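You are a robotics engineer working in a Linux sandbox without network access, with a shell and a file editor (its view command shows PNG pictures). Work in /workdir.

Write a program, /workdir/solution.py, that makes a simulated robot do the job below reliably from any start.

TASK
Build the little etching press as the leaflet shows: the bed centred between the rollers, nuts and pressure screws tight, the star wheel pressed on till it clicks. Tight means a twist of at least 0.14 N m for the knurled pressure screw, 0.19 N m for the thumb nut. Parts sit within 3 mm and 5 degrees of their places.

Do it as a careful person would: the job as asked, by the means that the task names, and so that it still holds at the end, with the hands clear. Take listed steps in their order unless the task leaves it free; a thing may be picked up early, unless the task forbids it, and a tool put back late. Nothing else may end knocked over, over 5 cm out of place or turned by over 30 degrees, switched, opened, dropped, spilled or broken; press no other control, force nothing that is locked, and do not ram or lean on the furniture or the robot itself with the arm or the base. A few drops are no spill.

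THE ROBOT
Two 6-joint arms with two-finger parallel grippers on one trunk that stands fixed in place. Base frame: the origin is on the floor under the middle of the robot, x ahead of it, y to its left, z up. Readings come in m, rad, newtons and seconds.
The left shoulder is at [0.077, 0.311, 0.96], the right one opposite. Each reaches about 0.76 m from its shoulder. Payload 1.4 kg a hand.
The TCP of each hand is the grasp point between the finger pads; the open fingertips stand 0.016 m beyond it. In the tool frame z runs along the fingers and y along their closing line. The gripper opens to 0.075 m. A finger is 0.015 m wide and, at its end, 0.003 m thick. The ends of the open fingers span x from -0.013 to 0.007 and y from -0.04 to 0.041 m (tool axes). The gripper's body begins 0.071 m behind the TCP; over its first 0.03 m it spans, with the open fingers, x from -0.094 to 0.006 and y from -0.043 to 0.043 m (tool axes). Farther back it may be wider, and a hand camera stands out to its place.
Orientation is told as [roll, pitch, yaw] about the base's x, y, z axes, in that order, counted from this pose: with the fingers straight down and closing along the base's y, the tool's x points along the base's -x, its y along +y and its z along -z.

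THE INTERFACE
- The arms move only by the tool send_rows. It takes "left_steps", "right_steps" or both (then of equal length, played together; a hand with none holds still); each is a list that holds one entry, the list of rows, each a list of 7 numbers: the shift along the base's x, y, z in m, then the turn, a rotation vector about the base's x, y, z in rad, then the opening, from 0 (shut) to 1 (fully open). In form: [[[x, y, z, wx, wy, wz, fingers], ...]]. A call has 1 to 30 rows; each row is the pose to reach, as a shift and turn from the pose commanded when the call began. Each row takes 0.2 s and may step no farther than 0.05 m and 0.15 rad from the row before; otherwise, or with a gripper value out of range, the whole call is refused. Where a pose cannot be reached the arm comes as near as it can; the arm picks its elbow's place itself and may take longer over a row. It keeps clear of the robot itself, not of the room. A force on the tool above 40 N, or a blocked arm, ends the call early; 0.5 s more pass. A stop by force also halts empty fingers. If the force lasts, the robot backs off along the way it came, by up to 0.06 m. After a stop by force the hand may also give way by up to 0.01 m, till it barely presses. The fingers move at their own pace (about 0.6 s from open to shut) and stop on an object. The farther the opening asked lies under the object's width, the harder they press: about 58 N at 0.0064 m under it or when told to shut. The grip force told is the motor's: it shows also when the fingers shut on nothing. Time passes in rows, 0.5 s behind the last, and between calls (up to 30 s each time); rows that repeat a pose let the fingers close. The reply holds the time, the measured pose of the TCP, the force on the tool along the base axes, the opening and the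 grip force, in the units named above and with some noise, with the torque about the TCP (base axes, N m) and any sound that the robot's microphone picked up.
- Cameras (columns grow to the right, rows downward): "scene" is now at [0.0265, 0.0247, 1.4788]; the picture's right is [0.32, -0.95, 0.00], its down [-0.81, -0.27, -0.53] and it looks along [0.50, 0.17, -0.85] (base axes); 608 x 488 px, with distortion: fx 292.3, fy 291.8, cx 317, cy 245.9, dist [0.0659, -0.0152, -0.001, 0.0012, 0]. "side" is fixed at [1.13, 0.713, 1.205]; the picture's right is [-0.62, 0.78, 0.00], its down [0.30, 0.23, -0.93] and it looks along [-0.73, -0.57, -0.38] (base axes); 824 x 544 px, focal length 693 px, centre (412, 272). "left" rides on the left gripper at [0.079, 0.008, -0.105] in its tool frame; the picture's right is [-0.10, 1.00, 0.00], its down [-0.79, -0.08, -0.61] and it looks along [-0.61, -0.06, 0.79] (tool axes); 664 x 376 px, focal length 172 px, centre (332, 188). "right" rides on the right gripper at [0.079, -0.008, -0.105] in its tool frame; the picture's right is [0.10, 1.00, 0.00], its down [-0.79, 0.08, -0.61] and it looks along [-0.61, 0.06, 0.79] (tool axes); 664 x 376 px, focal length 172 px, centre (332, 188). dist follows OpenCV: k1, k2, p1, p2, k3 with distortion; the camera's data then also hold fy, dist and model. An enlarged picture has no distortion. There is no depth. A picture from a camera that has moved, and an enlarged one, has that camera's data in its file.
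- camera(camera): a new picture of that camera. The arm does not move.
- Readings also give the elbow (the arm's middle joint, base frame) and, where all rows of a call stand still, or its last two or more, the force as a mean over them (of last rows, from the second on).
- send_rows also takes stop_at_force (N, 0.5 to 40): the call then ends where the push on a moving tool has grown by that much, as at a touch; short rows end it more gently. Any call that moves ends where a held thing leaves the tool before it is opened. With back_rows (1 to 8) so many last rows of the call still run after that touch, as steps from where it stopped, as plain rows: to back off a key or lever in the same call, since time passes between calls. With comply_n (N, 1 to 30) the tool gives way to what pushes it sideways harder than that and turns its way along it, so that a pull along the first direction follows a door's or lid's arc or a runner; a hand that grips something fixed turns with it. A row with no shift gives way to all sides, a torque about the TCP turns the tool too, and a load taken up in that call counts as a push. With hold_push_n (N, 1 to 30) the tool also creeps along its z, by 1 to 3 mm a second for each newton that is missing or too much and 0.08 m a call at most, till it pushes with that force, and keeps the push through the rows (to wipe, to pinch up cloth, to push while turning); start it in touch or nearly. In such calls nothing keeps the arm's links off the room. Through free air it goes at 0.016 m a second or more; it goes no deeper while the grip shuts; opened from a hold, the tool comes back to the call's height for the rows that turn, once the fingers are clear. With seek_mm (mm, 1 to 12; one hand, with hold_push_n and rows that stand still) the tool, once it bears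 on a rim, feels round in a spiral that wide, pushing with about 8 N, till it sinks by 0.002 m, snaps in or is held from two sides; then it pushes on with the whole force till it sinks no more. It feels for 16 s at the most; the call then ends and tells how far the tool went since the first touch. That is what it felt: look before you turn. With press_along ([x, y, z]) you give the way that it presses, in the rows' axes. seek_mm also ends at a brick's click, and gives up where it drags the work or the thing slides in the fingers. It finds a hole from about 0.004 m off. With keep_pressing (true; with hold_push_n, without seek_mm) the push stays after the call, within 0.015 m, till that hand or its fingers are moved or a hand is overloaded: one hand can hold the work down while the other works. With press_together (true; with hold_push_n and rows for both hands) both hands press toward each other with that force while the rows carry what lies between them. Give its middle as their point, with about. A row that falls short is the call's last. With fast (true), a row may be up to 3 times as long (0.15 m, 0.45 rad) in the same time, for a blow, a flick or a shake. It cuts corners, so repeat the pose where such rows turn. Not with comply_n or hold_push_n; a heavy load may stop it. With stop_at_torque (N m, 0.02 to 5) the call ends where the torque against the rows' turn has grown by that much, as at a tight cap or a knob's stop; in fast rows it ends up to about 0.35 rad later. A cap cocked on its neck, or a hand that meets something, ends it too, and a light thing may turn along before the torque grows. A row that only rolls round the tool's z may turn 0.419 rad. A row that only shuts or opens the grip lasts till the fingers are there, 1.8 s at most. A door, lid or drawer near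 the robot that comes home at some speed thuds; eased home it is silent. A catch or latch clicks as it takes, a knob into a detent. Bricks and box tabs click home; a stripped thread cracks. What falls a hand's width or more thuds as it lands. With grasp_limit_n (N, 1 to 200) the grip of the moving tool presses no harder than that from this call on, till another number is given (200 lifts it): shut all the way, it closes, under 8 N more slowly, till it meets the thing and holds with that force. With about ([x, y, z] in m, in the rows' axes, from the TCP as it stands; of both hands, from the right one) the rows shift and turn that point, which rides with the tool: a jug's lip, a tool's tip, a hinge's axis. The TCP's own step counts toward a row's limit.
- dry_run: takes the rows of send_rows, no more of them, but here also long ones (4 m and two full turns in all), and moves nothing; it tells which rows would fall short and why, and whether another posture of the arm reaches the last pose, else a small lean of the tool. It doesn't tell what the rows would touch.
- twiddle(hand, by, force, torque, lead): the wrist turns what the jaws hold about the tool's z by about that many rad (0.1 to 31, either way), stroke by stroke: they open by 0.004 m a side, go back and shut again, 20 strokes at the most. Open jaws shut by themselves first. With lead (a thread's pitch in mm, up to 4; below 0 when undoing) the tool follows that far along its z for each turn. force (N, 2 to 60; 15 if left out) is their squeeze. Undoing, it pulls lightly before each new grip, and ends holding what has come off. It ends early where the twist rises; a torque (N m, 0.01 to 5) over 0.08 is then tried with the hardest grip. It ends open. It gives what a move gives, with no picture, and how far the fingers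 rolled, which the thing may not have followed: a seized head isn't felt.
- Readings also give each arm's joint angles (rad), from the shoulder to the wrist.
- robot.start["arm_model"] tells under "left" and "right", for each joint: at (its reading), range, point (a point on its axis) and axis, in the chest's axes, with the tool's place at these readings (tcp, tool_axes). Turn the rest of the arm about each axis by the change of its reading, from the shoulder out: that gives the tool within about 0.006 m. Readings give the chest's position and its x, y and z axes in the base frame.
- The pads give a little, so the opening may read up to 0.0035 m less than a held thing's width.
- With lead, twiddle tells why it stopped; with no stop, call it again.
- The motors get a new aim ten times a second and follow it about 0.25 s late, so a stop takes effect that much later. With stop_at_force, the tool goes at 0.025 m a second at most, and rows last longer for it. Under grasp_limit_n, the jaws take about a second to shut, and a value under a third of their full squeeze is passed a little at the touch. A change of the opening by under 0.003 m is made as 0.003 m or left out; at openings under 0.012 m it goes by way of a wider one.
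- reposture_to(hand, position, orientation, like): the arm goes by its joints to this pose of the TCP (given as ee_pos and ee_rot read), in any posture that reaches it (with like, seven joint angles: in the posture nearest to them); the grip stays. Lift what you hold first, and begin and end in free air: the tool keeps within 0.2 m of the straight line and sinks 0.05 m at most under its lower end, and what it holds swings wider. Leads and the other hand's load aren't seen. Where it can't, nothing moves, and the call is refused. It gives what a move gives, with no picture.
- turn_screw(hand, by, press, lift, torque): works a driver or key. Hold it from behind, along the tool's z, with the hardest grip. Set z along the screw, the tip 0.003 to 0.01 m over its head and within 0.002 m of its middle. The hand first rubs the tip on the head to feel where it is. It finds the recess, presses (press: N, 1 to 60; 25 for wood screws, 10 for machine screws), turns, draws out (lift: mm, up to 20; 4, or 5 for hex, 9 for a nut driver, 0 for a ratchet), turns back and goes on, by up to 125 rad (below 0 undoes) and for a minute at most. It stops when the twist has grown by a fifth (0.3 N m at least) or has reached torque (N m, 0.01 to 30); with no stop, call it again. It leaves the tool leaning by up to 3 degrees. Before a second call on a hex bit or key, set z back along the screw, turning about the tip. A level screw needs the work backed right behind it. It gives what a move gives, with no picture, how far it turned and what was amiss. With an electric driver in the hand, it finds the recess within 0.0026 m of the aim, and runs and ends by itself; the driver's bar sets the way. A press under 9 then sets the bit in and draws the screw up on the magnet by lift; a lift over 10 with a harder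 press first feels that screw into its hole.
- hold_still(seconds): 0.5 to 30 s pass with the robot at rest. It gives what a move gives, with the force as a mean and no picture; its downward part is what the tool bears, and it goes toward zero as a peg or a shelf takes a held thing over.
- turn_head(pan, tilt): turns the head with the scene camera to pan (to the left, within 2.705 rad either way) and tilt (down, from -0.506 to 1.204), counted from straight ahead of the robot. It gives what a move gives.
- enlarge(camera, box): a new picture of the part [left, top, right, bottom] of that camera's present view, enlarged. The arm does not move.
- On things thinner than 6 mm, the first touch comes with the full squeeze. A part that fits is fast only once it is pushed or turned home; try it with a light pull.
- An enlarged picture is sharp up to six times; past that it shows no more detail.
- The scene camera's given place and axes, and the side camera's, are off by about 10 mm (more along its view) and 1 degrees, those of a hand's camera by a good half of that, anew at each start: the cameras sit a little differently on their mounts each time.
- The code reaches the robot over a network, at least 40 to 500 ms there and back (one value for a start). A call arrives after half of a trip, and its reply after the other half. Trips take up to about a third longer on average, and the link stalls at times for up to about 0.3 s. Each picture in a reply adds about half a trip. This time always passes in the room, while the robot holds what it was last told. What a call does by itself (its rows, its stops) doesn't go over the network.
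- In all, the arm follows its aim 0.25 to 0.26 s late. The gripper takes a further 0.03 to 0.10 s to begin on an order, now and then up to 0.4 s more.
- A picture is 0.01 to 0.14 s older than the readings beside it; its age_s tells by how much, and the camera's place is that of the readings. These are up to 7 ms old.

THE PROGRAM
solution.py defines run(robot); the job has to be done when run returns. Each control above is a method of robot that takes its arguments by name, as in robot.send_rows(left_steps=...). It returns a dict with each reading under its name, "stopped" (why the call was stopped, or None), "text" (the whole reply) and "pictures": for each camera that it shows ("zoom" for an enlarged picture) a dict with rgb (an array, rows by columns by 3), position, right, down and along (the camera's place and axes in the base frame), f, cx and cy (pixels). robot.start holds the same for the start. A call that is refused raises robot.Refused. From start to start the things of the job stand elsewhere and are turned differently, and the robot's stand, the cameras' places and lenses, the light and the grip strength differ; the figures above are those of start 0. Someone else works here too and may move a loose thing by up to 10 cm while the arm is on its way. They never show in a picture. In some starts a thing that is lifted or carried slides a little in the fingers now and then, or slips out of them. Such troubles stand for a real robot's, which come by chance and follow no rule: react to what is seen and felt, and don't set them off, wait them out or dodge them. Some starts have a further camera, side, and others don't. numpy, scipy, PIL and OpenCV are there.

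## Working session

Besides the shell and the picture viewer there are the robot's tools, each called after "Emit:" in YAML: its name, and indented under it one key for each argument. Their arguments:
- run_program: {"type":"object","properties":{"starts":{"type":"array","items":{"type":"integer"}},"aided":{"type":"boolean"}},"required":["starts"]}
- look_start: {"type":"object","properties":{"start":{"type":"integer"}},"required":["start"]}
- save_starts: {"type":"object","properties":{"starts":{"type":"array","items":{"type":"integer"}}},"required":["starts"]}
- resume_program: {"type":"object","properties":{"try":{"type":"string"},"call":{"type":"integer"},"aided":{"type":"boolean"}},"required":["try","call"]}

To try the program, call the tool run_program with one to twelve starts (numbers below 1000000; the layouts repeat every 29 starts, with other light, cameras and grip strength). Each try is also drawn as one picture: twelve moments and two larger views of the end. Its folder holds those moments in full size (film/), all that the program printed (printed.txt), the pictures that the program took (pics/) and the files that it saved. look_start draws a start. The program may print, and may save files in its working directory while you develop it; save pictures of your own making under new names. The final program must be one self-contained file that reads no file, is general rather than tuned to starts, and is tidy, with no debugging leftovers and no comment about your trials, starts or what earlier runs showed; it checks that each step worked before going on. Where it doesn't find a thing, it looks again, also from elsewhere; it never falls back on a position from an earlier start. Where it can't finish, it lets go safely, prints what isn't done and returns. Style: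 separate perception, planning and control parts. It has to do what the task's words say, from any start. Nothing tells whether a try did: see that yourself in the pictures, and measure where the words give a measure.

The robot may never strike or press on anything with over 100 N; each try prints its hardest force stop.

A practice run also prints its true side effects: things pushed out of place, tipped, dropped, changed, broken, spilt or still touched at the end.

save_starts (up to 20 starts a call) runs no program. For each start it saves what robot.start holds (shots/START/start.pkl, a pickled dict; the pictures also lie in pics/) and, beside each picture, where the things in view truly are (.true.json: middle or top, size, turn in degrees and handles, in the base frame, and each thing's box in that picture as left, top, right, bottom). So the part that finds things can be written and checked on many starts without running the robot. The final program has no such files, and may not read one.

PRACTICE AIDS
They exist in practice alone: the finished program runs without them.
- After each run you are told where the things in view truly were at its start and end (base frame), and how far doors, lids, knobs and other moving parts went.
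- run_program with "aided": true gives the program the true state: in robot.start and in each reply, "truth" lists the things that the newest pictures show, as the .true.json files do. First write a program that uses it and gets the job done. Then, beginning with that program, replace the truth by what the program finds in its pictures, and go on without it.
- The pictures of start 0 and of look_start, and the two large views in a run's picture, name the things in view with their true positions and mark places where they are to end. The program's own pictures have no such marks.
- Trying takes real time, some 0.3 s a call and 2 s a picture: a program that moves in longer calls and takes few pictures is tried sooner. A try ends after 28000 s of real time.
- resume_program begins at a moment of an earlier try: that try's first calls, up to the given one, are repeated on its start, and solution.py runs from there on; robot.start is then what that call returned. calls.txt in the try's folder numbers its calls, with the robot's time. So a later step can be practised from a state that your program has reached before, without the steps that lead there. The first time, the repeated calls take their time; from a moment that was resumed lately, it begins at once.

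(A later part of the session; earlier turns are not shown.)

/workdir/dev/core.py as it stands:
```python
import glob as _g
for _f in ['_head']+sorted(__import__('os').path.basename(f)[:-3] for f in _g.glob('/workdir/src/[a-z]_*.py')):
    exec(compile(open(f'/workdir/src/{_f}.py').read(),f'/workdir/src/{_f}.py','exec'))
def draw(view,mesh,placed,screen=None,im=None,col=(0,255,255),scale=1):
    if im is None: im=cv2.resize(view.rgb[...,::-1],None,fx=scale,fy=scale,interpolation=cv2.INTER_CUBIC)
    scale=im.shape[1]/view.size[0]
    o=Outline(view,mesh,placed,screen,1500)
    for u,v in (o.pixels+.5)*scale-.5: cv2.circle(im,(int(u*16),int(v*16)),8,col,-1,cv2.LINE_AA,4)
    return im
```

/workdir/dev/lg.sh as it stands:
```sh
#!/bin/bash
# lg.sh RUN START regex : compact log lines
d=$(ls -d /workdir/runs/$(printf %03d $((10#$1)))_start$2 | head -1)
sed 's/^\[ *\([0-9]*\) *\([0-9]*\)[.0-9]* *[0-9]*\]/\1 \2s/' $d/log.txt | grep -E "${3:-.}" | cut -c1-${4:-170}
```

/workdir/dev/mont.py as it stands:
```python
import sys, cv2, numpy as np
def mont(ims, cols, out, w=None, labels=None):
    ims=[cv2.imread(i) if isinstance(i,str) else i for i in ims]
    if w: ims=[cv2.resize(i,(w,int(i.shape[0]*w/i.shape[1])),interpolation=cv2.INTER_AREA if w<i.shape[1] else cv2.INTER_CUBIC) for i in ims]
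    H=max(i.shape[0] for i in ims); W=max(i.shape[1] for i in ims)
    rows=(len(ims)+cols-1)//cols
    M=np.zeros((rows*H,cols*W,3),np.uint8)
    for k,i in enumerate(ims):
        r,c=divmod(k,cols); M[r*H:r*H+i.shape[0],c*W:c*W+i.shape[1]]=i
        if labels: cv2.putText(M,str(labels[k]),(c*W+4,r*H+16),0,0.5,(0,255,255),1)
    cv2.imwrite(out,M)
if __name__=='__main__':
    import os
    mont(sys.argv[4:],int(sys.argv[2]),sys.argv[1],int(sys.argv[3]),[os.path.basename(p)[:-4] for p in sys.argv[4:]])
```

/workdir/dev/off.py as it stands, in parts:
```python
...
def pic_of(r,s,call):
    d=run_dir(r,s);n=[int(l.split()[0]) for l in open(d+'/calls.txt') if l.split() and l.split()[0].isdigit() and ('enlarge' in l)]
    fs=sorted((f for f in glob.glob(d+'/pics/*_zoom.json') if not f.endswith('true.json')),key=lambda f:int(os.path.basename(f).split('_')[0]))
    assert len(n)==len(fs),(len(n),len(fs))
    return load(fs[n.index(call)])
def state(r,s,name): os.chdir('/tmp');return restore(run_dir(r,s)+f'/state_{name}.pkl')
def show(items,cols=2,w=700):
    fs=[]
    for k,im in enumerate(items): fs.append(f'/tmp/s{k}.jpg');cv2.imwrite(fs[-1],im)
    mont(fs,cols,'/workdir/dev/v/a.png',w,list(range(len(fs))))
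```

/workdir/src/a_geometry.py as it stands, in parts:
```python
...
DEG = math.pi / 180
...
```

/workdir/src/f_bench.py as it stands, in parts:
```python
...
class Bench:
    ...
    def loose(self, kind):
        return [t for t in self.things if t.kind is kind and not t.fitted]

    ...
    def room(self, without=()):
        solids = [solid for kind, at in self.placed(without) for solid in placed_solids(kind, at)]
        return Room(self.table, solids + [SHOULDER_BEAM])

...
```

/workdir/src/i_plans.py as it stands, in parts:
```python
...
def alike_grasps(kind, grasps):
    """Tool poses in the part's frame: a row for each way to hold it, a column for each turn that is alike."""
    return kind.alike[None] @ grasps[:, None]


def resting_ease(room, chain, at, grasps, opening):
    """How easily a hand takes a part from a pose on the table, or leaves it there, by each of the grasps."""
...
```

```bash
cd /workdir; dev/lg.sh 53 139 "TRANSFER|MISHAP|DONE|HEMMED|width|righting|slide|down" 130 | sed -n 8,42p; echo; dev/lg.sh 53 143 "TRANSFER|MISHAP|DONE|HEMMED|righting|slide|STOP|lying.*nut" 150 | tail -32
```

```text
133 205s width 0.010 [0.4, -0.5, 0.5]
155 237s DONE bed [0.0, 0.0]
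155 237s TRANSFER short pressure roller left 1.156  None tilt 24.814
165 256s width 0.035 [0.3, 0.1, 0.4]
188 292s DONE short pressure roller [0.0, 0.0]
188 292s TRANSFER bearing block left 0.680  None tilt 15.000
199 312s width 0.022 [-0.1, -0.2, 0.1]
221 342s DONE bearing block [0.0, 59.0]
221 342s TRANSFER bearing block right 0.348 makeshift [0.48, 0.0] tilt 50.000
229 363s width 0.025 [-0.5, -0.4, 0.5]
234 371s down [-0.4, 0.2, 2.4, 2.3, -9.7, -2.7] [-2.0, -1.7, 0.3]
238 376s TRANSFER bearing block left 0.600  None tilt 20.000
250 399s width 0.022 [-0.7, 0.5, 0.2]
253 403s MISHAP the bearing block is not in the hand 
263 413s HEMMED bearing block [0.49, 0.03]
269 433s slide 6.500 [-0.4, -67.2, 49.9] [-2.0, -8.9, 1.4]
270 434s slide 8.000 [-0.7, -66.9, 50.0] [-2.0, -10.8, 1.6]
271 436s slide 9.500 [-0.9, -66.3, 49.9] [-2.5, -11.0, 1.8]
272 438s slide 11.000 [-1.2, -65.7, 50.0] [-2.4, -13.9, 2.4]
273 439s slide 12.500 [-1.5, -65.2, 50.1] [-3.3, -16.0, 2.1]
274 441s slide 14.000 [-1.7, -64.7, 50.1] [-4.5, -18.3, 2.2]
275 442s slide 15.500 [-1.9, -64.3, 51.1] [1.8, -17.1, 0.0]
276 444s slide 17.000 [-2.3, -63.9, 50.4] [-1.5, -18.9, 1.3]
277 445s slide 18.500 [-2.6, -63.4, 50.7] [0.1, -20.8, 1.4]
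278 447s slide 20.000 [-2.9, -63.1, 50.4] [-3.3, -22.4, 2.3]
279 448s slide 21.500 [-3.2, -62.6, 50.7] [-2.7, -22.6, 1.2]
280 450s slide 20.500 [-16.8, -34.0, 50.9] [0.2, -13.0, 1.3]
291 459s MISHAP no hand gets at the bearing block 
296 459s righting 0
296 459s TRANSFER bearing block right 1.094 makeshift [0.45, -0.22] tilt 135.000
308 488s width 0.025 [-1.1, -0.8, 0.5]
313 499s down [-1.8, -0.5, 1.9, -0.2, -13.7, 5.6] [-1.9, -0.2, 2.3]
317 503s righting 64
317 503s TRANSFER bearing block right 0.583 makeshift [0.45, -0.22] tilt 75.000
327 521s width 0.025 [-2.3, 0.4, 0.5]

339 461s lying 148 scene thumb nut r0 0.71 e28 f1746 [385.2, 30.3, 736.0] 0.0
339 461s lying 149 scene thumb nut r42 0.63 e18 f1746 [387.1, 23.9, 739.2] 109.8
339 461s lying 150 scene thumb nut r90 0.56 e11 f1746 [395.0, 30.4, 748.8] -178.7
339 461s lying 151 scene thumb nut r179 0.71 e42 f1746 [388.3, 30.4, 750.1] 180.0
340 461s TRANSFER thumb nut left 1.074  None tilt 35.000
342 472s lying 153 left thumb nut r0 0.78 e75 f730 [317.0, 25.5, 736.7] 0.0
452 679s DONE thumb nut [44.0, 59.0]
452 679s TRANSFER thumb nut left 1.043  None tilt 40.000
454 685s lying 194 left thumb nut r0 0.06 e-88 f621 [383.4, -135.1, 735.5] 0.0
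454 685s lying 195 left thumb nut r0 0.07 e-85 f621 [375.5, -148.2, 735.9] 0.0
454 685s lying 196 left thumb nut r0 0.08 e-86 f621 [379.6, -139.4, 732.6] 0.0
454 685s lying 197 left thumb nut r0 0.06 e-85 f621 [375.4, -148.0, 735.9] 0.0
454 685s lying 198 left thumb nut r0 0.09 e-88 f621 [381.8, -128.1, 734.7] 0.0
454 685s lying 199 left thumb nut r0 0.06 e-83 f621 [390.1, -144.6, 735.2] 0.0
454 685s lying 200 left thumb nut r0 0.09 e-88 f621 [381.6, -128.1, 734.8] 0.0
454 685s lying 201 left thumb nut r0 0.07 e-56 f621 [449.2, -181.2, 739.8] 0.0
454 685s lying 202 left thumb nut r0 0.09 e-89 f621 [379.9, -127.4, 736.3] 0.0
454 685s lying 203 left thumb nut r0 0.05 e-94 f621 [384.9, -131.7, 736.3] 0.0
454 685s MISHAP the thumb nut is not where it was 
462 695s lying 205 scene thumb nut r0 0.84 e45 f1749 [363.9, -110.9, 734.8] 0.0
462 695s lying 206 scene thumb nut r179 0.50 e8 f1749 [365.8, -111.7, 750.7] 180.0
463 695s TRANSFER thumb nut left 1.043  None tilt 40.000
465 705s lying 208 left thumb nut r0 0.82 e81 f706 [362.9, -112.7, 737.5] 0.0
465 705s lying 209 left thumb nut r179 0.50 e14 f706 [362.9, -112.6, 757.3] 180.0
568 898s DONE thumb nut [44.0, -59.0]
568 898s TRANSFER thumb nut left 1.012  None tilt 45.000
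570 903s lying 244 left thumb nut r0 0.84 e79 f638 [460.3, -135.0, 738.2] 0.0
648 1067s DONE thumb nut [-44.0, 59.0]
648 1067s MISHAP no hand can bring a thumb nut to its place 
656 1082s MISHAP no hand can bring a thumb nut to its place 
661 1082s MISHAP no hand can bring a thumb nut to its place 
666 1082s MISHAP no hand can bring a thumb nut to its place 
```

```bash
cd /workdir; dev/lg.sh 53 137 "TRANSFER|MISHAP|DONE|HEMMED|width|righting|slid |down|ADDED|lifted|STOP" 130 | awk '$1>=94 && $1<=160'; echo; dev/lg.sh 53 139 "TRANSFER|MISHAP|DONE|HEMMED|width|righting|slid |down|ADDED|lifted|STOP|close|lying.*block.* 0\.[7-9]" 130 | awk '$1>=245 && $1<=380';echo; dev/lg.sh 53 143 "TRANSFER|MISHAP|ADDED|STOP" 150 | awk '$1>=310 && $1<=341'
```

```text
94 155s slid -0.050 [0.3, -51.0, 0.0, 0.0, 0.0, 7.4]
94 155s TRANSFER bridge left 0.233 makeshift [0.4, -0.12] tilt 54.000
110 189s width 0.017 [0.8, -1.1, 0.0]
111 192s lifted [12.6, 0.0, 2.4, -2.5, 28.0, 1.3] [0.0, -0.6, -1.4] [-0.01, -0.02, -0.04] [1.12, 6.22, 15.2, 6.81, 1.88, 1.11]
113 195s STOP stopped in row 5 (left hand): the held thing left the tool; the commanded pose is now the measured one
115 198s MISHAP the left arm was stopped on its way: stopped in row 5 (left hand): the held thing left the tool; the commanded pos
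124 209s ADDED bridge [677.53, 59.73, 748.61] [90.0, 0.0, 0.0] 0.968
153 266s slid 0.051 [0.0, 61.1, 0.0, 0.0, 0.0, -8.5]
153 266s TRANSFER long drive roller left 0.446  None tilt 21.306

247 394s close 126 left bearing block 0.91 n593 f686 [-0.3, 3.0, 1.1, 7.3, 13.0, -7.9]
250 399s width 0.022 [-0.7, 0.5, 0.2]
251 401s STOP stopped in row 7 (left hand): the held thing left the tool; the commanded pose is now the measured one
253 403s lifted [-2.4, 0.3, -1.1, 0.4, -7.0, -0.0] [0.5, 0.0, 0.3] [0.02, 0.02, -0.05] [-0.74, -1.41, -3.95, -1.63, -0.65, -0.55]
253 403s MISHAP the bearing block is not in the hand 
262 413s lying 133 scene bearing block r90 0.71 e55 f1499 [489.2, 30.6, 748.1] 174.0
262 413s ADDED bearing block [489.22, 30.58, 748.09] [90.0, 0.0, 0.0] 0.706
263 413s HEMMED bearing block [0.49, 0.03]
291 459s slid 0.020 [-4.6, 30.6, 0.5, 0.0, 0.0, -148.1]
291 459s MISHAP no hand gets at the bearing block 
296 459s righting 0
296 459s TRANSFER bearing block right 1.094 makeshift [0.45, -0.22] tilt 135.000
298 475s lying 144 right bearing block r90 0.83 e209 f617 [487.2, 30.3, 749.3] 174.4
300 477s close 145 right bearing block 0.82 n762 f820 [-2.0, -0.1, -2.3, 1.1, -1.0, 2.6]
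306 485s close 146 right bearing block 0.88 n811 f901 [1.4, 1.0, 1.2, -1.4, -5.5, -0.4]
308 488s width 0.025 [-1.1, -0.8, 0.5]
309 490s lifted [3.5, 1.2, 3.2, -5.8, 6.4, 6.7] [-0.6, 0.1, -2.0] [0.04, 0.0, -0.03] [1.29, 11.65, -5.41, 3.63, 0.88, 1.86]
310 490s close 147 right bearing block 0.86 n828 f922 [-0.7, -0.1, -0.7, -1.0, 24.0, 5.2]
313 499s down [-1.8, -0.5, 1.9, -0.2, -13.7, 5.6] [-1.9, -0.2, 2.3]
317 503s lying 149 right bearing block r90 0.84 e181 f489 [449.4, -220.6, 750.4] 88.9
317 503s righting 64
317 503s TRANSFER bearing block right 0.583 makeshift [0.45, -0.22] tilt 75.000
319 511s lying 150 right bearing block r90 0.73 e131 f849 [447.7, -218.8, 750.7] 89.1
321 513s close 151 right bearing block 0.74 n564 f936 [0.5, -0.4, 0.0, 7.1, -1.4, 3.2]
326 519s close 152 right bearing block 0.78 n576 f807 [-0.6, 1.2, 0.4, 7.5, 1.2, 0.4]
327 521s width 0.025 [-2.3, 0.4, 0.5]
328 524s lifted [-4.1, 0.7, -0.3, -1.6, -14.1, 0.0] [0.9, -0.1, -1.4] [0.05, -0.04, -0.02] [0.12, 6.37, -15.35, -5.15, 0.92, 0.92]
329 524s close 153 right bearing block 0.80 n569 f802 [0.4, 0.0, 0.3, 8.7, -4.5, 2.2]
332 532s down [-1.7, 3.0, 3.3, -6.2, -13.8, 0.4] [-1.3, -1.1, 2.0]
336 536s lying 155 right bearing block r90 0.74 e117 f485 [470.2, -219.3, 750.5] 89.8
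336 536s righting 50
336 536s TRANSFER bearing block right 0.971 makeshift [0.45, -0.22] tilt 90.000
338 544s lying 156 right bearing block r90 0.82 e169 f759 [470.9, -216.7, 750.1] 90.0
340 546s close 157 right bearing block 0.79 n571 f845 [-1.0, 0.2, 0.3, 6.7, -0.6, -1.4]
343 550s close 158 right bearing block 0.79 n582 f752 [-0.8, 1.3, 0.1, 4.7, -2.5, -3.3]
348 557s width 0.025 [-0.1, -1.0, 1.7]
349 560s lifted [-3.5, 1.0, -1.5, -1.6, -12.0, -1.1] [1.6, 1.3, -2.2] [0.04, 0.03, -0.01] [1.03, 0.54, -9.54, -3.16, 0.47, 0.07]
350 560s close 159 right bearing block 0.82 n561 f754 [0.2, -0.7, 0.6, 2.8, 0.6, -0.3]
353 567s down [-1.3, 1.8, 2.5, -4.6, -8.9, -0.8] [-0.6, 0.9, 1.8]
357 572s lying 161 right bearing block r90 0.76 e135 f503 [465.5, -219.4, 750.5] 90.1
357 572s righting 50
357 572s TRANSFER bearing block right 0.993 makeshift [0.45, -0.22] tilt 90.000
359 579s lying 162 right bearing block r90 0.79 e157 f759 [466.0, -217.2, 749.9] 90.1
361 582s close 163 right bearing block 0.78 n568 f855 [-1.1, 0.1, 0.3, 7.0, -1.2, -2.4]
366 588s close 164 right bearing block 0.81 n582 f756 [-0.9, 0.9, 0.3, 6.0, 0.6, -1.8]
371 595s width 0.025 [-1.8, 0.2, -0.2]
372 598s lifted [-1.0, 0.5, 1.5, 0.0, 0.0, -0.0] [-0.6, 0.6, -2.1] [0.01, -0.01, 0.0] [0.64, 6.93, -6.78, -0.15, 0.01, 0.64]
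373 598s close 165 right bearing block 0.81 n570 f745 [0.3, -0.1, 0.3, 9.5, 0.4, -1.7]
376 605s down [-1.3, 1.0, 2.7, -1.1, -10.2, 1.5] [-1.5, 0.8, 2.3]
380 609s lying 166 right bearing block r90 0.76 e132 f491 [465.7, -220.9, 750.4] 89.8
380 609s righting 50
380 609s TRANSFER bearing block right 0.993 makeshift [0.45, -0.22] tilt 90.000

312 424s TRANSFER thumb nut left 1.074  None tilt 35.000
328 450s STOP stopped in row 6 (left hand): the held thing left the tool; the commanded pose is now the measured one
330 451s MISHAP the left arm was stopped on its way: stopped in row 6 (left hand): the held thing left the tool; the commanded pose is now the measure
339 461s ADDED thumb nut [388.28, 30.37, 750.06] [0.0, 179.0, 0.0] 0.710
340 461s TRANSFER thumb nut left 1.074  None tilt 35.000
```

```bash
cd /workdir/runs; for d in 0[2-5]*_start*; do case $d in 047*) continue;; esac; [ -f $d/log.txt ] && awk -v d=$d '/TRANSFER/{t=$0; sub(/.*TRANSFER/,"",t); n=0} /\] width/{n=1} /STOP.*held thing left/{printf "%s |%s\n", d, substr(t,1,60); f=1} f&&/ADDED/{a=$0; sub(/.*ADDED/,"",a); print "        ->" a; f=0}' $d/log.txt; done | cut -c1-150 | paste -sd' ' | sed 's/ 0\([2-5][0-9]_start\)/\n0\1/g' | sed 's/  */ /g'
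```

```text
023_start17 |
025_start17 |
025_start17 |
025_start17 |
025_start17 |
025_start17 |
026_start17 |
026_start17 |
028_start17 |
028_start17 |
030_start1 | pressure screw right 0.885 None tilt 60.000
030_start1 | pressure screw right 0.885 None tilt 60.000
030_start1 | pressure screw right 0.885 None tilt 60.000
030_start1 | pressure screw right 0.885 None tilt 60.000
030_start1 | pressure screw right 0.885 None tilt 60.000
030_start1 | pressure screw right 0.885 None tilt 60.000
030_start1 | pressure screw right 0.885 None tilt 60.000
030_start1 | pressure screw right 0.885 None tilt 60.000
030_start1 | pressure screw right 0.885 None tilt 60.000
030_start1 | pressure screw right 0.885 None tilt 60.000
030_start1 | pressure screw right 0.885 None tilt 60.000
030_start1 | pressure screw right 0.885 None tilt 60.000
030_start1 | pressure screw right 0.885 None tilt 60.000
030_start1 | pressure screw right 0.885 None tilt 60.000
030_start1 | pressure screw right 0.885 None tilt 60.000
030_start1 | pressure screw right 0.885 None tilt 60.000
030_start1 | pressure screw right 0.885 None tilt 60.000
030_start1 | pressure screw right 0.885 None tilt 60.000
030_start1 | pressure screw right 0.885 None tilt 60.000
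030_start1 | pressure screw right 0.885 None tilt 60.000
030_start1 | pressure screw right 0.885 None tilt 60.000
030_start1 | pressure screw right 0.885 None tilt 60.000
030_start1 | pressure screw right 0.885 None tilt 60.000
030_start1 | pressure screw right 0.885 None tilt 60.000
030_start1 | pressure screw right 0.885 None tilt 60.000
030_start1 | pressure screw right 0.885 None tilt 60.000
030_start1 | pressure screw right 0.885 None tilt 60.000
030_start1 | pressure screw right 0.885 None tilt 60.000
030_start1 | pressure screw right 0.885 None tilt 60.000
030_start1 | pressure screw right 0.885 None tilt 60.000
030_start1 | pressure screw right 0.885 None tilt 60.000
030_start1 | pressure screw right 0.885 None tilt 60.000
030_start1 | pressure screw right 0.885 None tilt 60.000
030_start1 | pressure screw right 0.885 None tilt 60.000
039_start0 | bridge left 1.043 None tilt 40.000
039_start0 | thumb nut right 1.082 None tilt 30.000
039_start20 | bed left 1.137 None tilt 5.000
041_start21 | bridge left 1.043 None tilt 40.000
041_start5 | pressure screw right 0.845 None tilt 60.000
041_start5 | pressure screw right 0.845 None tilt 60.000
041_start5 | pressure screw right 0.845 None tilt 60.000
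041_start5 | pressure screw right 0.845 None tilt 60.000
041_start5 | pressure screw right 0.845 None tilt 60.000
041_start5 | pressure screw right 0.845 None tilt 60.000
041_start5 | pressure screw right 0.845 None tilt 60.000
041_start5 | pressure screw right 0.845 None tilt 60.000
041_start5 | pressure screw right 0.845 None tilt 60.000
041_start5 | pressure screw right 0.845 None tilt 60.000
041_start5 | pressure screw right 0.845 None tilt 60.000
041_start5 | pressure screw right 0.845 None tilt 60.000
041_start8 | pressure screw right 1.074 None tilt 35.000
041_start8 | pressure screw right 1.074 None tilt 35.000
041_start8 | pressure screw right 1.074 None tilt 35.000
041_start8 | pressure screw right 1.074 None tilt 35.000
041_start8 | pressure screw right 1.074 None tilt 35.000
041_start8 | pressure screw right 1.074 None tilt 35.000
041_start8 | pressure screw right 1.074 None tilt 35.000
041_start8 | pressure screw right 1.074 None tilt 35.000
041_start8 | pressure screw right 1.074 None tilt 35.000
041_start8 | pressure screw right 1.074 None tilt 35.000
041_start8 | pressure screw right 1.074 None tilt 35.000
041_start8 | pressure screw right 1.074 None tilt 35.000
041_start8 | pressure screw right 1.074 None tilt 35.000
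044_start20 | bed left 1.076 None tilt 0.000 -> bed [414.9, 296.15, 741.47] [0.0, 0.0, 0.0] 0.851
046_start10 | bed left 1.034 None tilt 5.000 -> bed [433.91, 200.15, 737.96] [0.0, 0.0, 0.0] 0.840
046_start10 | thumb nut right 1.015 None tilt 40.000
046_start12 | bearing block right 0.562 [0.44, -0.24] tilt 15.000 -> bearing block [433.41, -330.94, 749.05] [90.0, 0.0, 0.0] 0.791
046_start20 | thumb nut right 1.074 None tilt 35.000 -> thumb nut [410.86, -296.54, 740.74] [0.0, 0.0, 0.0] 0.904
048_start12 | thumb nut left 0.980 None tilt 50.000 -> thumb nut [350.02, -353.69, 737.09] [0.0, 0.0, 0.0] 0.886
048_start24 | thumb nut right 1.074 None tilt 35.000 -> thumb nut [506.32, -290.1, 738.91] [0.0, 0.0, 0.0] 0.768
048_start55 | bearing block right 0.659 [0.38, -0.24] tilt 15.000 -> bearing block [356.72, -108.15, 754.79] [90.0, 0.0, 0.0] 0.750
048_start55 | bridge left 1.012 None tilt 45.000 -> bridge [460.51, 245.39, 742.88] [0.0, 0.0, 0.0] 0.897
048_start55 | thumb nut left 1.074 None tilt 35.000 -> thumb nut [418.47, -259.29, 740.36] [0.0, 0.0, 0.0] 0.760
048_start55 | star wheel right 1.012 None tilt 45.000
050_start117 | bearing block right 0.536 None tilt 30.000 -> bearing block [407.78, -369.75, 751.45] [0.0, 90.0, 0.0] 0.868
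050_start121 | bed left 1.044 None tilt 10.000 -> bed [542.35, 286.72, 741.04] [0.0, 0.0, 0.0] 0.840
052_start125 | bearing block left 0.594 None tilt 50.000 -> bearing block [383.97, 79.98, 752.47] [90.0, 0.0, 0.0] 0.810
052_start125 | bridge left 0.715 None tilt 45.000 -> bridge [649.55, 427.65, 742.05] [0.0, 0.0, 0.0] 0.881
053_start137 | bridge left 0.233 makeshift [0.4, -0.12] tilt 54.000 -> bridge [677.53, 59.73, 748.61] [90.0, 0.0, 0.0] 0.968
053_start139 | bearing block left 0.600 None tilt 20.000 -> bearing block [489.22, 30.58, 748.09] [90.0, 0.0, 0.0] 0.706
053_start142 | bridge left 1.012 None tilt 45.000 -> bridge [512.5, 212.79, 740.42] [0.0, 0.0, 0.0] 0.850
053_start143 | thumb nut left 1.074 None tilt 35.000 -> thumb nut [388.28, 30.37, 750.06] [0.0, 179.0, 0.0] 0.710
053_start145 | thumb nut right 1.085 None tilt 30.000 -> star wheel [535.67, -137.25, 738.37] [0.0, 0.0, 0.0] 0.747
```

```bash
cd /workdir; cat src/f_bench.py; cat dev/off.py; cat dev/exp.py
```

```text
# ======================================================================================
# Perception: what is on the table
# ======================================================================================
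class Thing:
    """A part at a pose. Once it is fitted to the press the pose counts from the stand."""

    def __init__(self, kind, at, fitted=False, rest=None):
        self.kind, self.at, self.fitted, self.carried, self.rest = kind, at, fitted, False, rest or kind.rests[0]

    @property
    def fallen(self):
        return self.rest.turn.any()


class Bench:
    """What is believed to be where."""

    def __init__(self, calibration):
        self.calibration, self.things, self.ground = calibration, [], np.zeros((0, 2), np.float32)

    def note_ground(self):
        """Wherever things lie there is table; so there is between them."""
        feet = [apply(at, kind.bounds)[:, :2] for kind, at in self.placed()]
        self.ground = cv2.convexHull(np.concatenate([self.ground] + feet).astype(np.float32))[:, 0]

    def depths(self, points):
        """How far inside the known piece of table the points lie."""
        return np.array([cv2.pointPolygonTest(self.ground, (float(x), float(y)), True) for x, y, _ in points])

    @property
    def stand(self):
        return self.calibration.stand()

    @property
    def table(self):
        return self.stand[2, 3]

    def fitted(self):
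        return [t for t in self.things if t.fitted]

    def occupant(self, seat):
        near = max(0.02, seat.kind.radius)
        return next((t for t in self.fitted() if t.kind is seat.kind and apart(t.at, seat.at)[0] < near), None)

    def press(self, without=()):
        """The stand with the parts on it as one kind. Of the parts only the bridges, which sit firm, show edges."""
        parts = [(t.kind.mesh if t.kind is BRIDGE else t.kind.mesh.without_edges()).at(t.at)
                 for t in self.fitted() if t not in without]
        return Kind(STAND.name, 1, join(STAND.mesh, *parts), STAND.solids, [])

    def loose(self, kind):
        return [t for t in self.things if t.kind is kind and not t.fitted]

    def lacking(self):
        return [kind for kind in PARTS if sum(t.kind is kind for t in self.things) < kind.count]

    def placed(self, without=()):
        """The kind and the pose of everything but the things named and those in a hand."""
        stand = self.stand
        rest = [(t.kind, stand @ t.at if t.fitted else t.at) for t in self.things
                if t not in without and not t.carried]
        return rest if STAND in without else [(STAND, stand)] + rest

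    def room(self, without=()):
        solids = [solid for kind, at in self.placed(without) for solid in placed_solids(kind, at)]
        return Room(self.table, solids + [SHOULDER_BEAM])

    def screen(self, camera, centre, radius, without=()):
        """In a camera's frame, the meshes that may hide some of a ball."""
        back, sight = inverse(camera), centre - camera[:3, 3]
        meshes = []
        for kind, at in self.placed(without):
            middle = apply(at, kind.middle) - camera[:3, 3]
            share = np.clip(middle @ sight / (sight @ sight), 0, 1)
            if norm(middle - share * sight) < kind.radius + share * radius:
                meshes.append(kind.mesh.without_edges().at(back @ at))
        return meshes


class Sketch(Bench):
    """A bench as it might be."""
    stand = None

    def __init__(self, bench, stand, things):
        super().__init__(None)
        self.stand, self.things, self.ground = stand, things, bench.ground


def ground_colour(pixels):
    """The table's colour, from pixels of which the lighter half mostly shows it."""
    return np.median(pixels[pixels.sum(1) >= np.median(pixels.sum(1))], 0) * 0.96


def colour_masks(rgb, table_colour):
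    """The pixels of each of the kit's colours, told by how they differ from the table's."""
    red, green, blue = np.log((cv2.GaussianBlur(rgb, (0, 0), 0.8) + 5.0) / (table_colour + 5.0)).transpose(2, 0, 1)
    warm, cool, light = red - green, blue - green, (red + green + blue) / 3
    return {"green": (warm < -0.18) & (light < -0.2),
            "brown": (warm > 0.12) & (warm < 0.36) & (np.abs(cool) < 0.11) & (light < -0.18),
            "red": (warm > 0.45) & (cool > -0.12),
            "brass": (cool < -0.42) & (warm < 0.35),
            "black": (light < -0.72) & (np.abs(warm) < 0.17) & (cool > np.where(light < -1.6, -0.12, 0.03)),
            "steel": (cool > 0.085) & (warm < -0.02) & (light > -0.05)}


def within_reach(points):
    return (points[..., 0] > 0.15) & np.any(
        [np.linalg.norm(points[..., :2] - shoulder_of(hand)[:2], axis=-1) < 0.76 for hand in HANDS], 0)


class Shot(View):
    """A view with its camera's best known pose and, in the camera's frame, the meshes that ride before it."""

    def __init__(self, picture, name, calibration, near=()):
        super().__init__(picture)
        self.name, self.near = name, list(near)
        self.camera = calibration.camera(name, self.told)

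    def cast(self, pixels, height):
        """Where the pixels' rays meet a level plane."""
        rays = self.rays(pixels) @ self.camera[:3, :3].T
        return self.camera[:3, 3] + rays * (height - self.camera[2, 3]) / np.minimum(rays[..., 2:], -0.02)

    def pixels(self, points):
        return self.project(apply(inverse(self.camera), points))

    def screen(self, bench, kind, at, without):
        meshes = self.near + bench.screen(self.camera, apply(at, kind.middle), kind.radius, without)
        return join(*meshes) if meshes else None

    def patches(self, table):
        """By colour, the middle pixel and the area in square metres of each patch within the arms' reach."""
        grid = np.stack(np.meshgrid(*map(np.arange, self.size)), -1)
        ground = self.cast(grid, table)
        inside = within_reach(ground)
        if inside.sum() < 100:
            return {}
        masks = colour_masks(self.rgb, ground_colour(self.rgb[inside]))
        found = {}
        for colour, mask in masks.items():
            joined = cv2.morphologyEx(np.uint8(mask & inside), cv2.MORPH_CLOSE, np.ones((3, 3), np.uint8))
            _, _, stats, middles = cv2.connectedComponentsWithStats(joined)
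            ranges = np.linalg.norm(self.cast(middles, table) - self.camera[:3, 3], axis=1)
            found[colour] = list(zip(middles, stats[:, cv2.CC_STAT_AREA] * (ranges / self.f) ** 2))[1:]
        return found
from harness import *;import glob
from PIL import Image
from mont import mont
class R: calls=0;t=0
ROBOT[0]=R()
def load(f):
    j=json.load(open(f));j['rgb']=np.array(Image.open(f[:-5]+'.png').convert('RGB'));return j
def run_dir(r,s): return f'/workdir/runs/{r:03d}_start{s}'
def pic_of(r,s,call):
    d=run_dir(r,s);n=[int(l.split()[0]) for l in open(d+'/calls.txt') if l.split() and l.split()[0].isdigit() and ('enlarge' in l)]
    fs=sorted((f for f in glob.glob(d+'/pics/*_zoom.json') if not f.endswith('true.json')),key=lambda f:int(os.path.basename(f).split('_')[0]))
    assert len(n)==len(fs),(len(n),len(fs))
    return load(fs[n.index(call)])
def state(r,s,name): os.chdir('/tmp');return restore(run_dir(r,s)+f'/state_{name}.pkl')
def show(items,cols=2,w=700):
    fs=[]
    for k,im in enumerate(items): fs.append(f'/tmp/s{k}.jpg');cv2.imwrite(fs[-1],im)
    mont(fs,cols,'/workdir/dev/v/a.png',w,list(range(len(fs))))
"""drop test: lets go of each part once on its way, to exercise the recovery"""
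from harness import *
import harness
def main(old):
    robot=ROBOT[0];rng=np.random.default_rng(start_number());count={};flags=open('/workdir/dev/flags.txt').read().split()
    _move=Worker.move
    most={DRIVE_ROLLER:start_number()%3==0,PRESSURE_ROLLER:start_number()%3==1,BED:0,BLOCK:2,BRIDGE:1,NUT:2,SCREW:1,WHEEL:1}
    if 'nodrop' in flags: most={k:0 for k in most}
    def move(s,arm,goal,opening=None,spare=0.0):
        k=arm.held.kind if arm.held else None;n=len(B.done)
        if k is None or len(count.setdefault(k,set()))>=most[k] or n in count[k]: return _move(s,arm,goal,opening,spare)
        count[k].add(n)
        balls=np.concatenate([hand_balls(arm.hand,.075),solid_balls(placed_solids(k,arm.grip))])
        path=s.bench.room().route(arm.chain,arm.q,goal,balls);cut=max(3,int(len(path)*rng.uniform(0,.5)))
        part=path[:cut].copy();odd=k in (BLOCK,NUT,BRIDGE) and rng.random()<.7
        if odd:
            top=raised(arm.chain,part[-1],s.bench.table+.13);t=top.copy();t[5]-=np.sign(t[5])*rng.uniform(.5,1.2);t[3]+=rng.uniform(.2,.6)
            part=densified(arm.chain,list(part)+[top,within_limits(t[None])[0]],.008)
        arm.glide(part);here=apply(arm.tool,PINCH)
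        on=raised(arm.chain,arm.q,arm.tool[2,3]+.03)
        arm.follow(list(np.linspace(arm.q,on,5)),.075)
        log('DROPPED',k.name,here*1000,odd)
        raise Mishap('dropped')
    Worker.move=move
    Turner.work=lambda s:None
    B=Builder(robot);_adv=Builder.advance;fails={}
    harness.snapshot.__globals__['MISHAPS']=type('L',(list,),{'count':lambda s,x:0})()
    def advance(s,seats):
        n=len(s.done)
        if fails.get(n,0)>=4:
            log('GAVEUP',seats[0].kind.name)
            if n<3: raise Abort
            if s.holder(): s.put_aside(s.holder())
            s.done.append(seats[0]);return
        try: return _adv(s,seats)
        except Mishap: fails[n]=fails.get(n,0)+1;raise
    Builder.advance=advance
    B.build();B.withdraw()
```

```bash
cd /workdir/dev; cat p4.py; cat layouts.py | head -40; cat > t_143.py <<'E'
from off import *
B=state(53,143,'mishap656');b=B.bench;ch=B.worker.chains
t=b.loose(NUT)[0];print(t.at.round(3),b.table,t.rest.turn/DEG,t.rest.at[2,3])
singles,opening=FALLEN_GRASPS[NUT];g=alike_grasps(NUT,singles)
for h in ch:
    take=resting_ease(b.room([t]),ch[h],t.at,g,opening);print(h,[(a,round(v,2)) for a,v in zip(ALL_ROUND,take.max(1)) if v>0])
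E
python t_143.py; sed -n 1,140p ../src/a_geometry.py | grep -n "JOINT_\|class Chain" 
```

```text
from layouts import *;import time,sys
class Cal0:
    def stand(s): return s.S
def bench_of(s):
    c=Cal0();b=Bench(c)
    for k,m in layout(s):
        if k is STAND: c.S=m
        else: b.things.append(Thing(k,m))
    b.note_ground();return b
CH={h:Chain(h) for h in HANDS}
if __name__=='__main__':
  for s in map(int,sys.argv[1:]):
    b=bench_of(s);line=[]
    for g in LEAFLET:
        seats=list(g);k=g[0].kind
        while seats and b.loose(k):
            t=direct_transfer(b,CH,seats)
            if not t:
                t0=time.time();t=staging_transfer(b,CH,seats)
                if t:
                    line.append(f'{k.name[-6:]} {t.hand[0]}{"*"*t.makeshift} {t.worth:.2f} ({t.spot[0,3]:.2f},{t.spot[1,3]:.2f}) {time.time()-t0:.0f}s');t.thing.at=t.spot;t=direct_transfer(b,CH,seats)
            if t and b.room([t.thing]).blinds(t.thing.at@t.grasp): line.append('BLIND '+k.name)
            if t: th,seat=t.thing,t.seat
            else: th,seat=b.loose(k)[0],seats[0];line.append('FAIL '+k.name)
            th.at,th.fitted=seat.at,True;seats.remove(seat)
    print(s,' | '.join(line),flush=True)
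from core import *; import json,glob
KIND={'press stand':STAND,'long drive roller':DRIVE_ROLLER,'short pressure roller':PRESSURE_ROLLER,'press bed':BED,'bearing block':BLOCK,'bridge':BRIDGE,'knurled pressure screw':SCREW,'thumb nut':NUT,'star wheel':WHEEL,'roller cradle':CRADLE,'screw holder':HOLDER}
def from_truth(T):
    out=[];cr=[t for t in T if t['name']=='roller cradle'];sc=[t for t in T if 'pressure screw' in t['name']]
    ro=[t for t in T if t['name'].endswith(' roller')]
    for t in T:
        k=KIND.get(t['name']);x,y,z=t['centre'];a=t['yaw']*DEG
        if k is None or k is HOLDER: continue
        if k is STAND: m=flat_pose(x,y,.74,a%math.pi-math.pi/2)
        elif k.axis==1:
            a=wrap(cr[0]['yaw']*DEG+math.pi/2,math.pi) if cr else 0;m=flat_pose(x,y,z,a)@shift(*-k.middle)
        elif k is SCREW: m=flat_pose(x,y,.742,0)
        else: m=flat_pose(x,y,.74,a+math.pi/2)
        out.append((k,m))
    if len(sc)==2:
        a,b=(np.array(t['centre']) for t in sc);out.append((HOLDER,flat_pose(*(a+b)[:2]/2,.74,math.atan2(*(a-b)[1::-1]))))
    return out
def layout(s):
    T=[]
    for f in sorted(glob.glob(f'/workdir/shots/{s%29}/pics/*.true.json')):
        T+=[t for t in json.load(open(f))['things'] if not any(u['name']==t['name'] and u['centre']==t['centre'] for u in T)]
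    return from_truth(T)
[[-1.     0.     0.017  0.388]
 [ 0.     1.     0.     0.03 ]
 [-0.017  0.    -1.     0.75 ]
 [ 0.     0.     0.     1.   ]] 0.737062055085371 [  0. 179.   0.] 0.015219534793714922
left []
right []
128:JOINT_LOW = np.array([-2.58, -1.536, 0.36, -1.536, 0.035, -2.059])
129:JOINT_HIGH = np.array([3.02, 2.059, 3.054, 1.536, 3.107, 2.059])
```

```bash
cd /workdir; sed -n 95,352p src/g_eyes.py
```

```text
            fit = max(fit, other, key=lambda f: f.score)
        if fit.score >= sure:
            self.calibration.absorb(predict, play, fit)
        return fit

    def track_stand(self, shot):
        """The stand's pose as this camera sees it from here, or None."""
        cal = self.calibration
        self.table_colours.setdefault(shot.name, ground_colour(shot.rgb.reshape(-1, 3)))
        fit = self.track(shot, self.bench.press().mesh,
                         lambda state: inverse(cal.camera(shot.name, shot.told, state)) @ cal.stand(state),
                         CAMERA_PLAY["scene" if shot.name == "scene" else "hand"],
                         shot.screen(self.bench, STAND, cal.stand(), [STAND] + self.bench.fitted()))
        shot.camera = cal.camera(shot.name, shot.told)
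        return shot.camera @ fit.placed if fit.score >= SURE else None

    def follow_stand(self, arm):
        """Like track_stand, for a stand that may have been nudged since it was last seen."""
        for nudge in STAND_NUDGES:
            self.calibration.doubt_stand(nudge)
            stand = self.track_stand(self.shot_of(arm, STAND, self.bench.stand, 0.01 + nudge[0]))
            if stand is not None:
                return stand
        return None

    def track_fingers(self, arm):
        """Learns where the hand's camera sits from how it sees the fingers."""
        cal, reach = self.calibration, arm.width / 2 + 0.022
        corners = itertools.product((-0.045, 0.02), (-reach, reach), (-0.04, 0.025))
        shot = self.shot(arm, apply(arm.tool, list(corners)))
        fit = self.track(shot, fingers_mesh(arm.width), lambda state: inverse(cal.mount(arm.hand, state)),
                         FINGER_PLAY, None, FINGERS_SURE)
        return fit.score >= FINGERS_SURE

    def lying(self, shot, kind, rest, guesses, radius, without=(), height_doubt=0.002):
        """The best sighting of a part that rests in a given way, about radius from one of the guesses."""
        back, height = inverse(shot.camera), guesses[0][2, 3]
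        belief = np.linalg.inv(as_it_rests(variances([0.03, 0.03, height_doubt], [0.015, 0.015, 0.3]), rest))

        def level(placed):
            place = shot.cast(shot.project(placed[:3, 3]), height)
            return back @ rest.levelled(pose((shot.camera @ placed)[:3, :3], place)), belief

        screen = shot.screen(self.bench, kind, guesses[0], without)
        fit = search(shot, kind.mesh, [back @ g for g in guesses], radius, screen, level)
        at = rest.levelled(shot.camera @ fit.placed)
        return Sighting(kind, rest, at, fit if abs(at[2, 3] - height) < 0.006 + 2.5 * height_doubt else Fit(fit.placed))

    def around(self, shot, kind, rest, pixel, table, radius, without=(), height_doubt=0.002):
        """The best sighting, at any yaw, of a part whose patch is about a pixel."""
        x, y, _ = shot.cast(pixel, table + rest.height)
        return self.lying(shot, kind, rest, rest.poses((x, y, table)), radius, without, height_doubt)

    def reconsider(self, shot, sighting, spot, radius, without=()):
        """The sighting or, if that is doubtful, a clearly better one of the part as it lies in any way at a spot."""
        kind = sighting.kind
        if sighting.score > BEYOND_DOUBT or spot[2] > self.bench.table + 0.07:
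            return sighting
        others = [self.around(shot, kind, rest, shot.pixels(spot), self.bench.table, radius, without, 0.003)
                  for rest in kind.rests]
        return max((s for s in others if s.beats(sighting)), key=lambda s: s.evidence, default=sighting)

    def which_way_up(self, shot, sighting, without=()):
        """A nut on its head differs from an upright one only in its collar, so both are tried at the same place."""
        if sighting.rest is not NUT.rests[0]:
            return sighting
        pixel = shot.pixels(apply(sighting.at, NUT.spot))
        other = self.around(shot, NUT, NUT.rests[-1], pixel, self.bench.table, 0.004, without, 0.003)
        return other if other.score > sighting.score - 0.05 and other.evidence > sighting.evidence + 5 else sighting

    def relocate(self, arm, thing, radius=0.015):
        """Looks for a loose part about where it is believed to be; tells whether it is there."""
        kind, rest, shot = thing.kind, thing.rest, self.shot_of(arm, thing.kind, thing.at, radius)
        guesses = [turned_about(rest.levelled(thing.at), thing.at[:3, 3], yaw * DEG * EZ) for yaw in (0, -5, 5)]
        guesses, away = guesses[:len(rest.yaws)], unit((thing.at - shot.camera)[:3, 3] * [1, 1, 0])
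        sighting = self.lying(shot, kind, rest, guesses, radius, [thing], 0.003)
        for far in np.array([1, -1, 2, -2, 3, -3, 4, -4]) * 0.005 if arm else ():
            if sighting.score < BEYOND_DOUBT:
                other = self.lying(shot, kind, rest, moved(np.array(guesses), far * away), radius, [thing], 0.003)
                sighting = other if other.beats(sighting) else sighting
        sighting = self.reconsider(shot, sighting, apply(thing.at, kind.spot), radius, [thing])
        sighting = self.which_way_up(shot, sighting, [thing])
        found = sighting.score >= SURE and not self.crowded(sighting, [thing, STAND] + self.bench.fitted())
        if found:
            thing.at, thing.rest = sighting.at, sighting.rest
        return found

    def crowded(self, sighting, without=()):
        """Whether a sighting is where another thing is known to be."""
        return any(kind not in CARRIERS and overlapping(sighting.kind, sighting.at, kind, at)
                   for kind, at in self.bench.placed(without))

    def confirm(self, arm, thing):
        """Measures anew a loose part whose place is well known; tells whether it was seen just there."""
        kind, shot = thing.kind, self.shot_of(arm, thing.kind, thing.at)
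        at = self.closely(shot, kind.mesh, thing.at, as_it_rests(LYING_PLAY, thing.rest),
                          shot.screen(self.bench, kind, thing.at, [thing]), 0.004)
        if at is None or apart(at, thing.at)[0] > 0.006:
            return False
        thing.at = thing.rest.levelled(at)
        return True

    def closely(self, shot, mesh, at, spread, screen, radius):
        """The pose of a mesh that is known to within a covariance, or to within radius if that fails."""
        placed = inverse(shot.camera) @ at
        fit = refine(shot, mesh, placed, screen, (8, 6, 4, 3, 2, 1.5, 1.5), (placed, np.linalg.inv(spread)))
        for good, width, count in ((SURE + 0.12, 1, 12), (SURE + 0.02, 3, 80)):
            if fit.score < good:
                prior = placed, np.linalg.inv(4 * width * spread)
                other = search(shot, mesh, scattered(placed, width * spread, count), radius, screen, lambda _: prior, 2 + width)
                fit = other if other.score > fit.score + 0.03 and other.evidence() > 1.1 * fit.evidence() else fit
        return shot.camera @ fit.placed if fit.score >= SURE - 0.08 else None

    def coloured(self, shot, kind, at):
        """Whether the picture has a kind's colour where the bulk of such a part would be."""
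        frame, half, grown = kind.solids[0]
        grid = np.array(list(itertools.product(np.linspace(-0.6, 0.6, 5), repeat=3))) * (half + [grown, grown, 0])
        u, v = np.clip(shot.pixels(apply(at @ frame, grid)), 0, shot.size - 1).astype(int).T
        share = colour_masks(shot.rgb, self.table_colours[shot.name])[kind.patch[0]][v, u].mean()
        log('colour', kind.name, float(share), np.median(shot.rgb[v, u], 0), self.table_colours[shot.name])
        return share > 0.3

    def in_hand(self, arm, shot):
        """Measures anew how the held part sits in the hand; tells whether it was seen there."""
        kind, tool = arm.held.kind, shot.camera @ inverse(self.calibration.mount(arm.hand))
        grip = kind.squared(arm.grip)
        carry = adjoint(inverse(grip) @ shift(*PINCH))
        spread = carry @ GRIP_PLAY @ carry.T + variances(np.zeros(5), [0.05 * (kind is WHEEL)])
        meshes = shot.near[:1] + self.bench.screen(shot.camera, apply(tool @ grip, kind.middle), kind.radius)
        at = self.closely(shot, kind.mesh, tool @ grip, spread, join(*meshes), 0.012)
        if at is not None:
            arm.grip = kind.nearest(inverse(tool) @ at, arm.grip)
        return at is not None

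    def stand_nearby(self, shot, at, without=()):
        """The stand's pose from a close picture of a piece of it and a pose that is nearly right, or None."""
        focus = apply(shot.camera, 0.15 * unit(shot.rays(shot.size / 2)))
        carry = adjoint(inverse(at) @ pose(position=focus))
        screen = shot.screen(self.bench, STAND, at, [STAND] + self.bench.fitted())
        return self.closely(shot, self.bench.press(without).mesh, at, carry @ LOCAL_PLAY @ carry.T, screen, 0.004)

    def studs(self, shot, at):
        """The stand's pose freed of the little play that the bridges have on the studs."""
        placed = inverse(shot.camera) @ at
        fit = refine(shot, STAND.mesh, placed, shot.screen(self.bench, STAND, at, [STAND]), (4, 3, 2, 1.5),
                     (placed, np.linalg.inv(STUD_PLAY)))
        log('studs', fit.score, fit.count, (pose_twist(inverse(placed) @ fit.placed) * 1000).round(2))
        return shot.camera @ fit.placed if fit.score >= SURE else at

    def candidates(self, shot, kinds, rests, without=(), height_doubt=0.002):
        """For each patch of a fitting colour and size, the sightings of the kinds in a slice of their rests."""
        patches, found = shot.patches(self.bench.table), []
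        for kind in kinds:
            colour, least, most = kind.patch
            for (pixel, area), rest in itertools.product(patches.get(colour, ()), kind.rests[rests]):
                if least < area * 1e6 < most:
                    found.append(self.around(shot, kind, rest, pixel, self.bench.table, 0.008 + 0.35 * kind.radius,
                                             without, height_doubt))
        return [s for s in found if s.score > SURE - 0.1]

    def overview(self):
        """Three pictures from the head that cover what the arms reach."""
        return [self.shot(None, [(x, y + side, self.bench.table) for x in (0.22, 0.85) for side in (-0.24, 0.24)])
                for y in (0.07, -0.33, 0.47)]

    def find_stand(self):
        """Looks from the head for the bare stand, by its colour; tells whether it was found."""
        for shot in self.overview():
            found = self.candidates(shot, [STAND], AS_LAID_OUT, [STAND], 0.03)
            for sighting in sorted(found, key=lambda s: -s.evidence)[:1]:
                self.calibration.doubt_stand([0.02, 0.02, 0.03, 0.05], sighting.at)
                if self.track_stand(self.shot_of(None, STAND, sighting.at, 0.02)) is not None:
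                    return True
        return False

    def find_stand_again(self):
        """Looks from the head for the stand all about its last place; tells whether it was found."""
        bench = self.bench
        guesses = [bench.stand @ pose(rot_z(yaw * DEG)) for yaw in range(-36, 37, 6)]
        sighting = self.lying(self.shot_of(None, STAND, bench.stand, 0.1), bench.press(), STAND.rests[0], guesses, 0.11,
                              [STAND] + bench.fitted())
        if sighting.score > SURE - 0.1:
            self.calibration.doubt_stand([0.005, 0.005, 0, 0.02], sighting.at)
        return self.track_stand(self.shot_of(None, STAND, bench.stand, 0.02)) is not None

    def drop_moved(self, shots):
        """Takes off the bench the loose parts that the pictures show to be gone from their places."""
        for thing in [t for kind in PARTS for t in self.bench.loose(kind) if not t.carried]:
            middle = apply(thing.at, thing.kind.middle)
            shot = min(shots, key=lambda s: np.abs(s.pixels(middle) / s.size - 0.5).max())
            placed, mesh = inverse(shot.camera) @ thing.at, thing.kind.mesh
            screen = shot.screen(self.bench, thing.kind, thing.at, [thing])
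            in_sight = len(Outline(shot, mesh, placed, screen)) > 0.6 * len(Outline(shot, mesh, placed))
            if in_sight and self.lying(shot, thing.kind, thing.rest, [thing.at], 0.008, [thing]).score < SURE \
                    and not self.relocate(None, thing):
                self.bench.things.remove(thing)

    def add_missing(self, arm, shots):
        """Puts on the bench those parts in the pictures that it lacks, each after a closer look."""
        bench = self.bench
        for rests in (AS_LAID_OUT, OTHERWISE):
            found = [s for shot in shots for s in self.candidates(shot, bench.lacking(), rests)] if bench.lacking() else []
            looked = []
            for sighting in sorted(found, key=lambda s: -s.evidence):
                kind, spot = sighting.kind, apply(sighting.at, sighting.kind.spot)
                if kind not in bench.lacking() or self.crowded(sighting) \
                        or any(patch == kind.patch and norm(spot - other) < 0.008 for patch, other in looked):
                    continue
                looked.append((kind.patch, spot))
                best = self.identify(self.shot_of(arm, kind, sighting.at), kind.patch, spot)
                if best.score >= SURE and best.kind in bench.lacking() and not self.crowded(best):
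                    bench.things.append(Thing(best.kind, best.at, rest=best.rest))
                    log('ADDED', best.kind.name, best.at[:3, 3] * 1000, best.rest.turn / DEG, best.score)

    def identify(self, shot, patch, spot):
        """The best sighting at a spot of any of the parts that show such a patch."""
        kinds = [kind for kind in PARTS if kind.patch == patch]
        rivals = [self.around(shot, kind, kind.rests[0], shot.pixels(spot), self.bench.table, 0.012) for kind in kinds]
        if max(rival.score for rival in rivals) < BEYOND_DOUBT:
            rivals = [self.reconsider(shot, rival, spot, 0.012) for rival in rivals]
        best = max(rivals, key=lambda s: s.evidence)
        return self.which_roller(shot, best) if best.kind in ROLLERS else self.which_way_up(shot, best)

    def which_roller(self, shot, sighting):
        """The rollers differ only in one end of the shaft, so each is tried either way round at the same place."""
        way = sighting.kind.rests.index(sighting.rest)
        rivals = [self.lying(shot, kind, kind.rests[way], [sighting.at @ turn], 0.004)
                  for kind in ROLLERS for turn in turns(2)]
        log('which', [round(s.evidence) for s in rivals])
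        return max(rivals, key=lambda s: s.evidence)

    def in_seat(self, arm, seat):
        """How far from a seat, along the way there, a part is seen to be in it; or None."""
        kind, stand = seat.kind, self.follow_stand(arm)
        if stand is None:
            return None
        at = stand @ moved(seat.at, 0.003 * seat.out)
        shot = self.shot_of(arm, kind, at)
        placed, spread = inverse(shot.camera) @ at, variances([0.002 + 0.01 * (kind is BED), 0.002, 0.004], [0.02] * 3)
        fit = search(shot, kind.mesh, scattered(placed, spread, 12), 0.01, shot.screen(self.bench, kind, at, ()),
                     lambda _: (placed, np.linalg.inv(spread)))
        seen = shot.camera @ fit.placed
        log('in seat', kind.name, shot.name, fit.score, fit.count, (pose_twist(inverse(at) @ seen) * 1000).round(1))
        if fit.score < SURE or fit.evidence(0.45) < 12 or not (kind in ROLLERS or self.coloured(shot, kind, seen)):
            return None
        return (inverse(stand) @ seen - seat.at)[:3, 3] @ seat.out

    def add_carriers(self):
        """Puts the holder under the screws and the cradle under the rollers, where each pair is laid out."""
        for carrier, kinds in CARRIERS.items():
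            pair = [t.at[:3, 3] for kind in kinds for t in self.bench.loose(kind)]
            if len(pair) == 2 and norm(pair[0] - pair[1]) < 0.09:
                self.bench.things = [t for t in self.bench.things if t.kind is not carrier]
                (x, y, _), (dx, dy, _) = (pair[0] + pair[1]) / 2, pair[0] - pair[1]
                at = flat_pose(x, y, self.bench.table, math.atan2(dy, dx))
                guesses = [at @ pose(rot_z(yaw * DEG)) for yaw in (0, -7, 7)]
                sighting = self.lying(self.shot_of(None, carrier, at), carrier, carrier.rests[0], guesses, 0.01)
                self.bench.things.append(Thing(carrier, sighting.at if sighting.score > SURE - 0.1 else at))
```

```bash
cd /workdir/dev; cat > t_pic.py <<'E'
from off import *
import sys
r,s=int(sys.argv[1]),int(sys.argv[2]);show([pic_of(r,s,int(c))['rgb'][...,::-1] for c in sys.argv[5:]],int(sys.argv[3]),int(sys.argv[4]))
E
python t_pic.py 53 139 3 500 298 300 310 317 329 336
```

```text
(no output)
```

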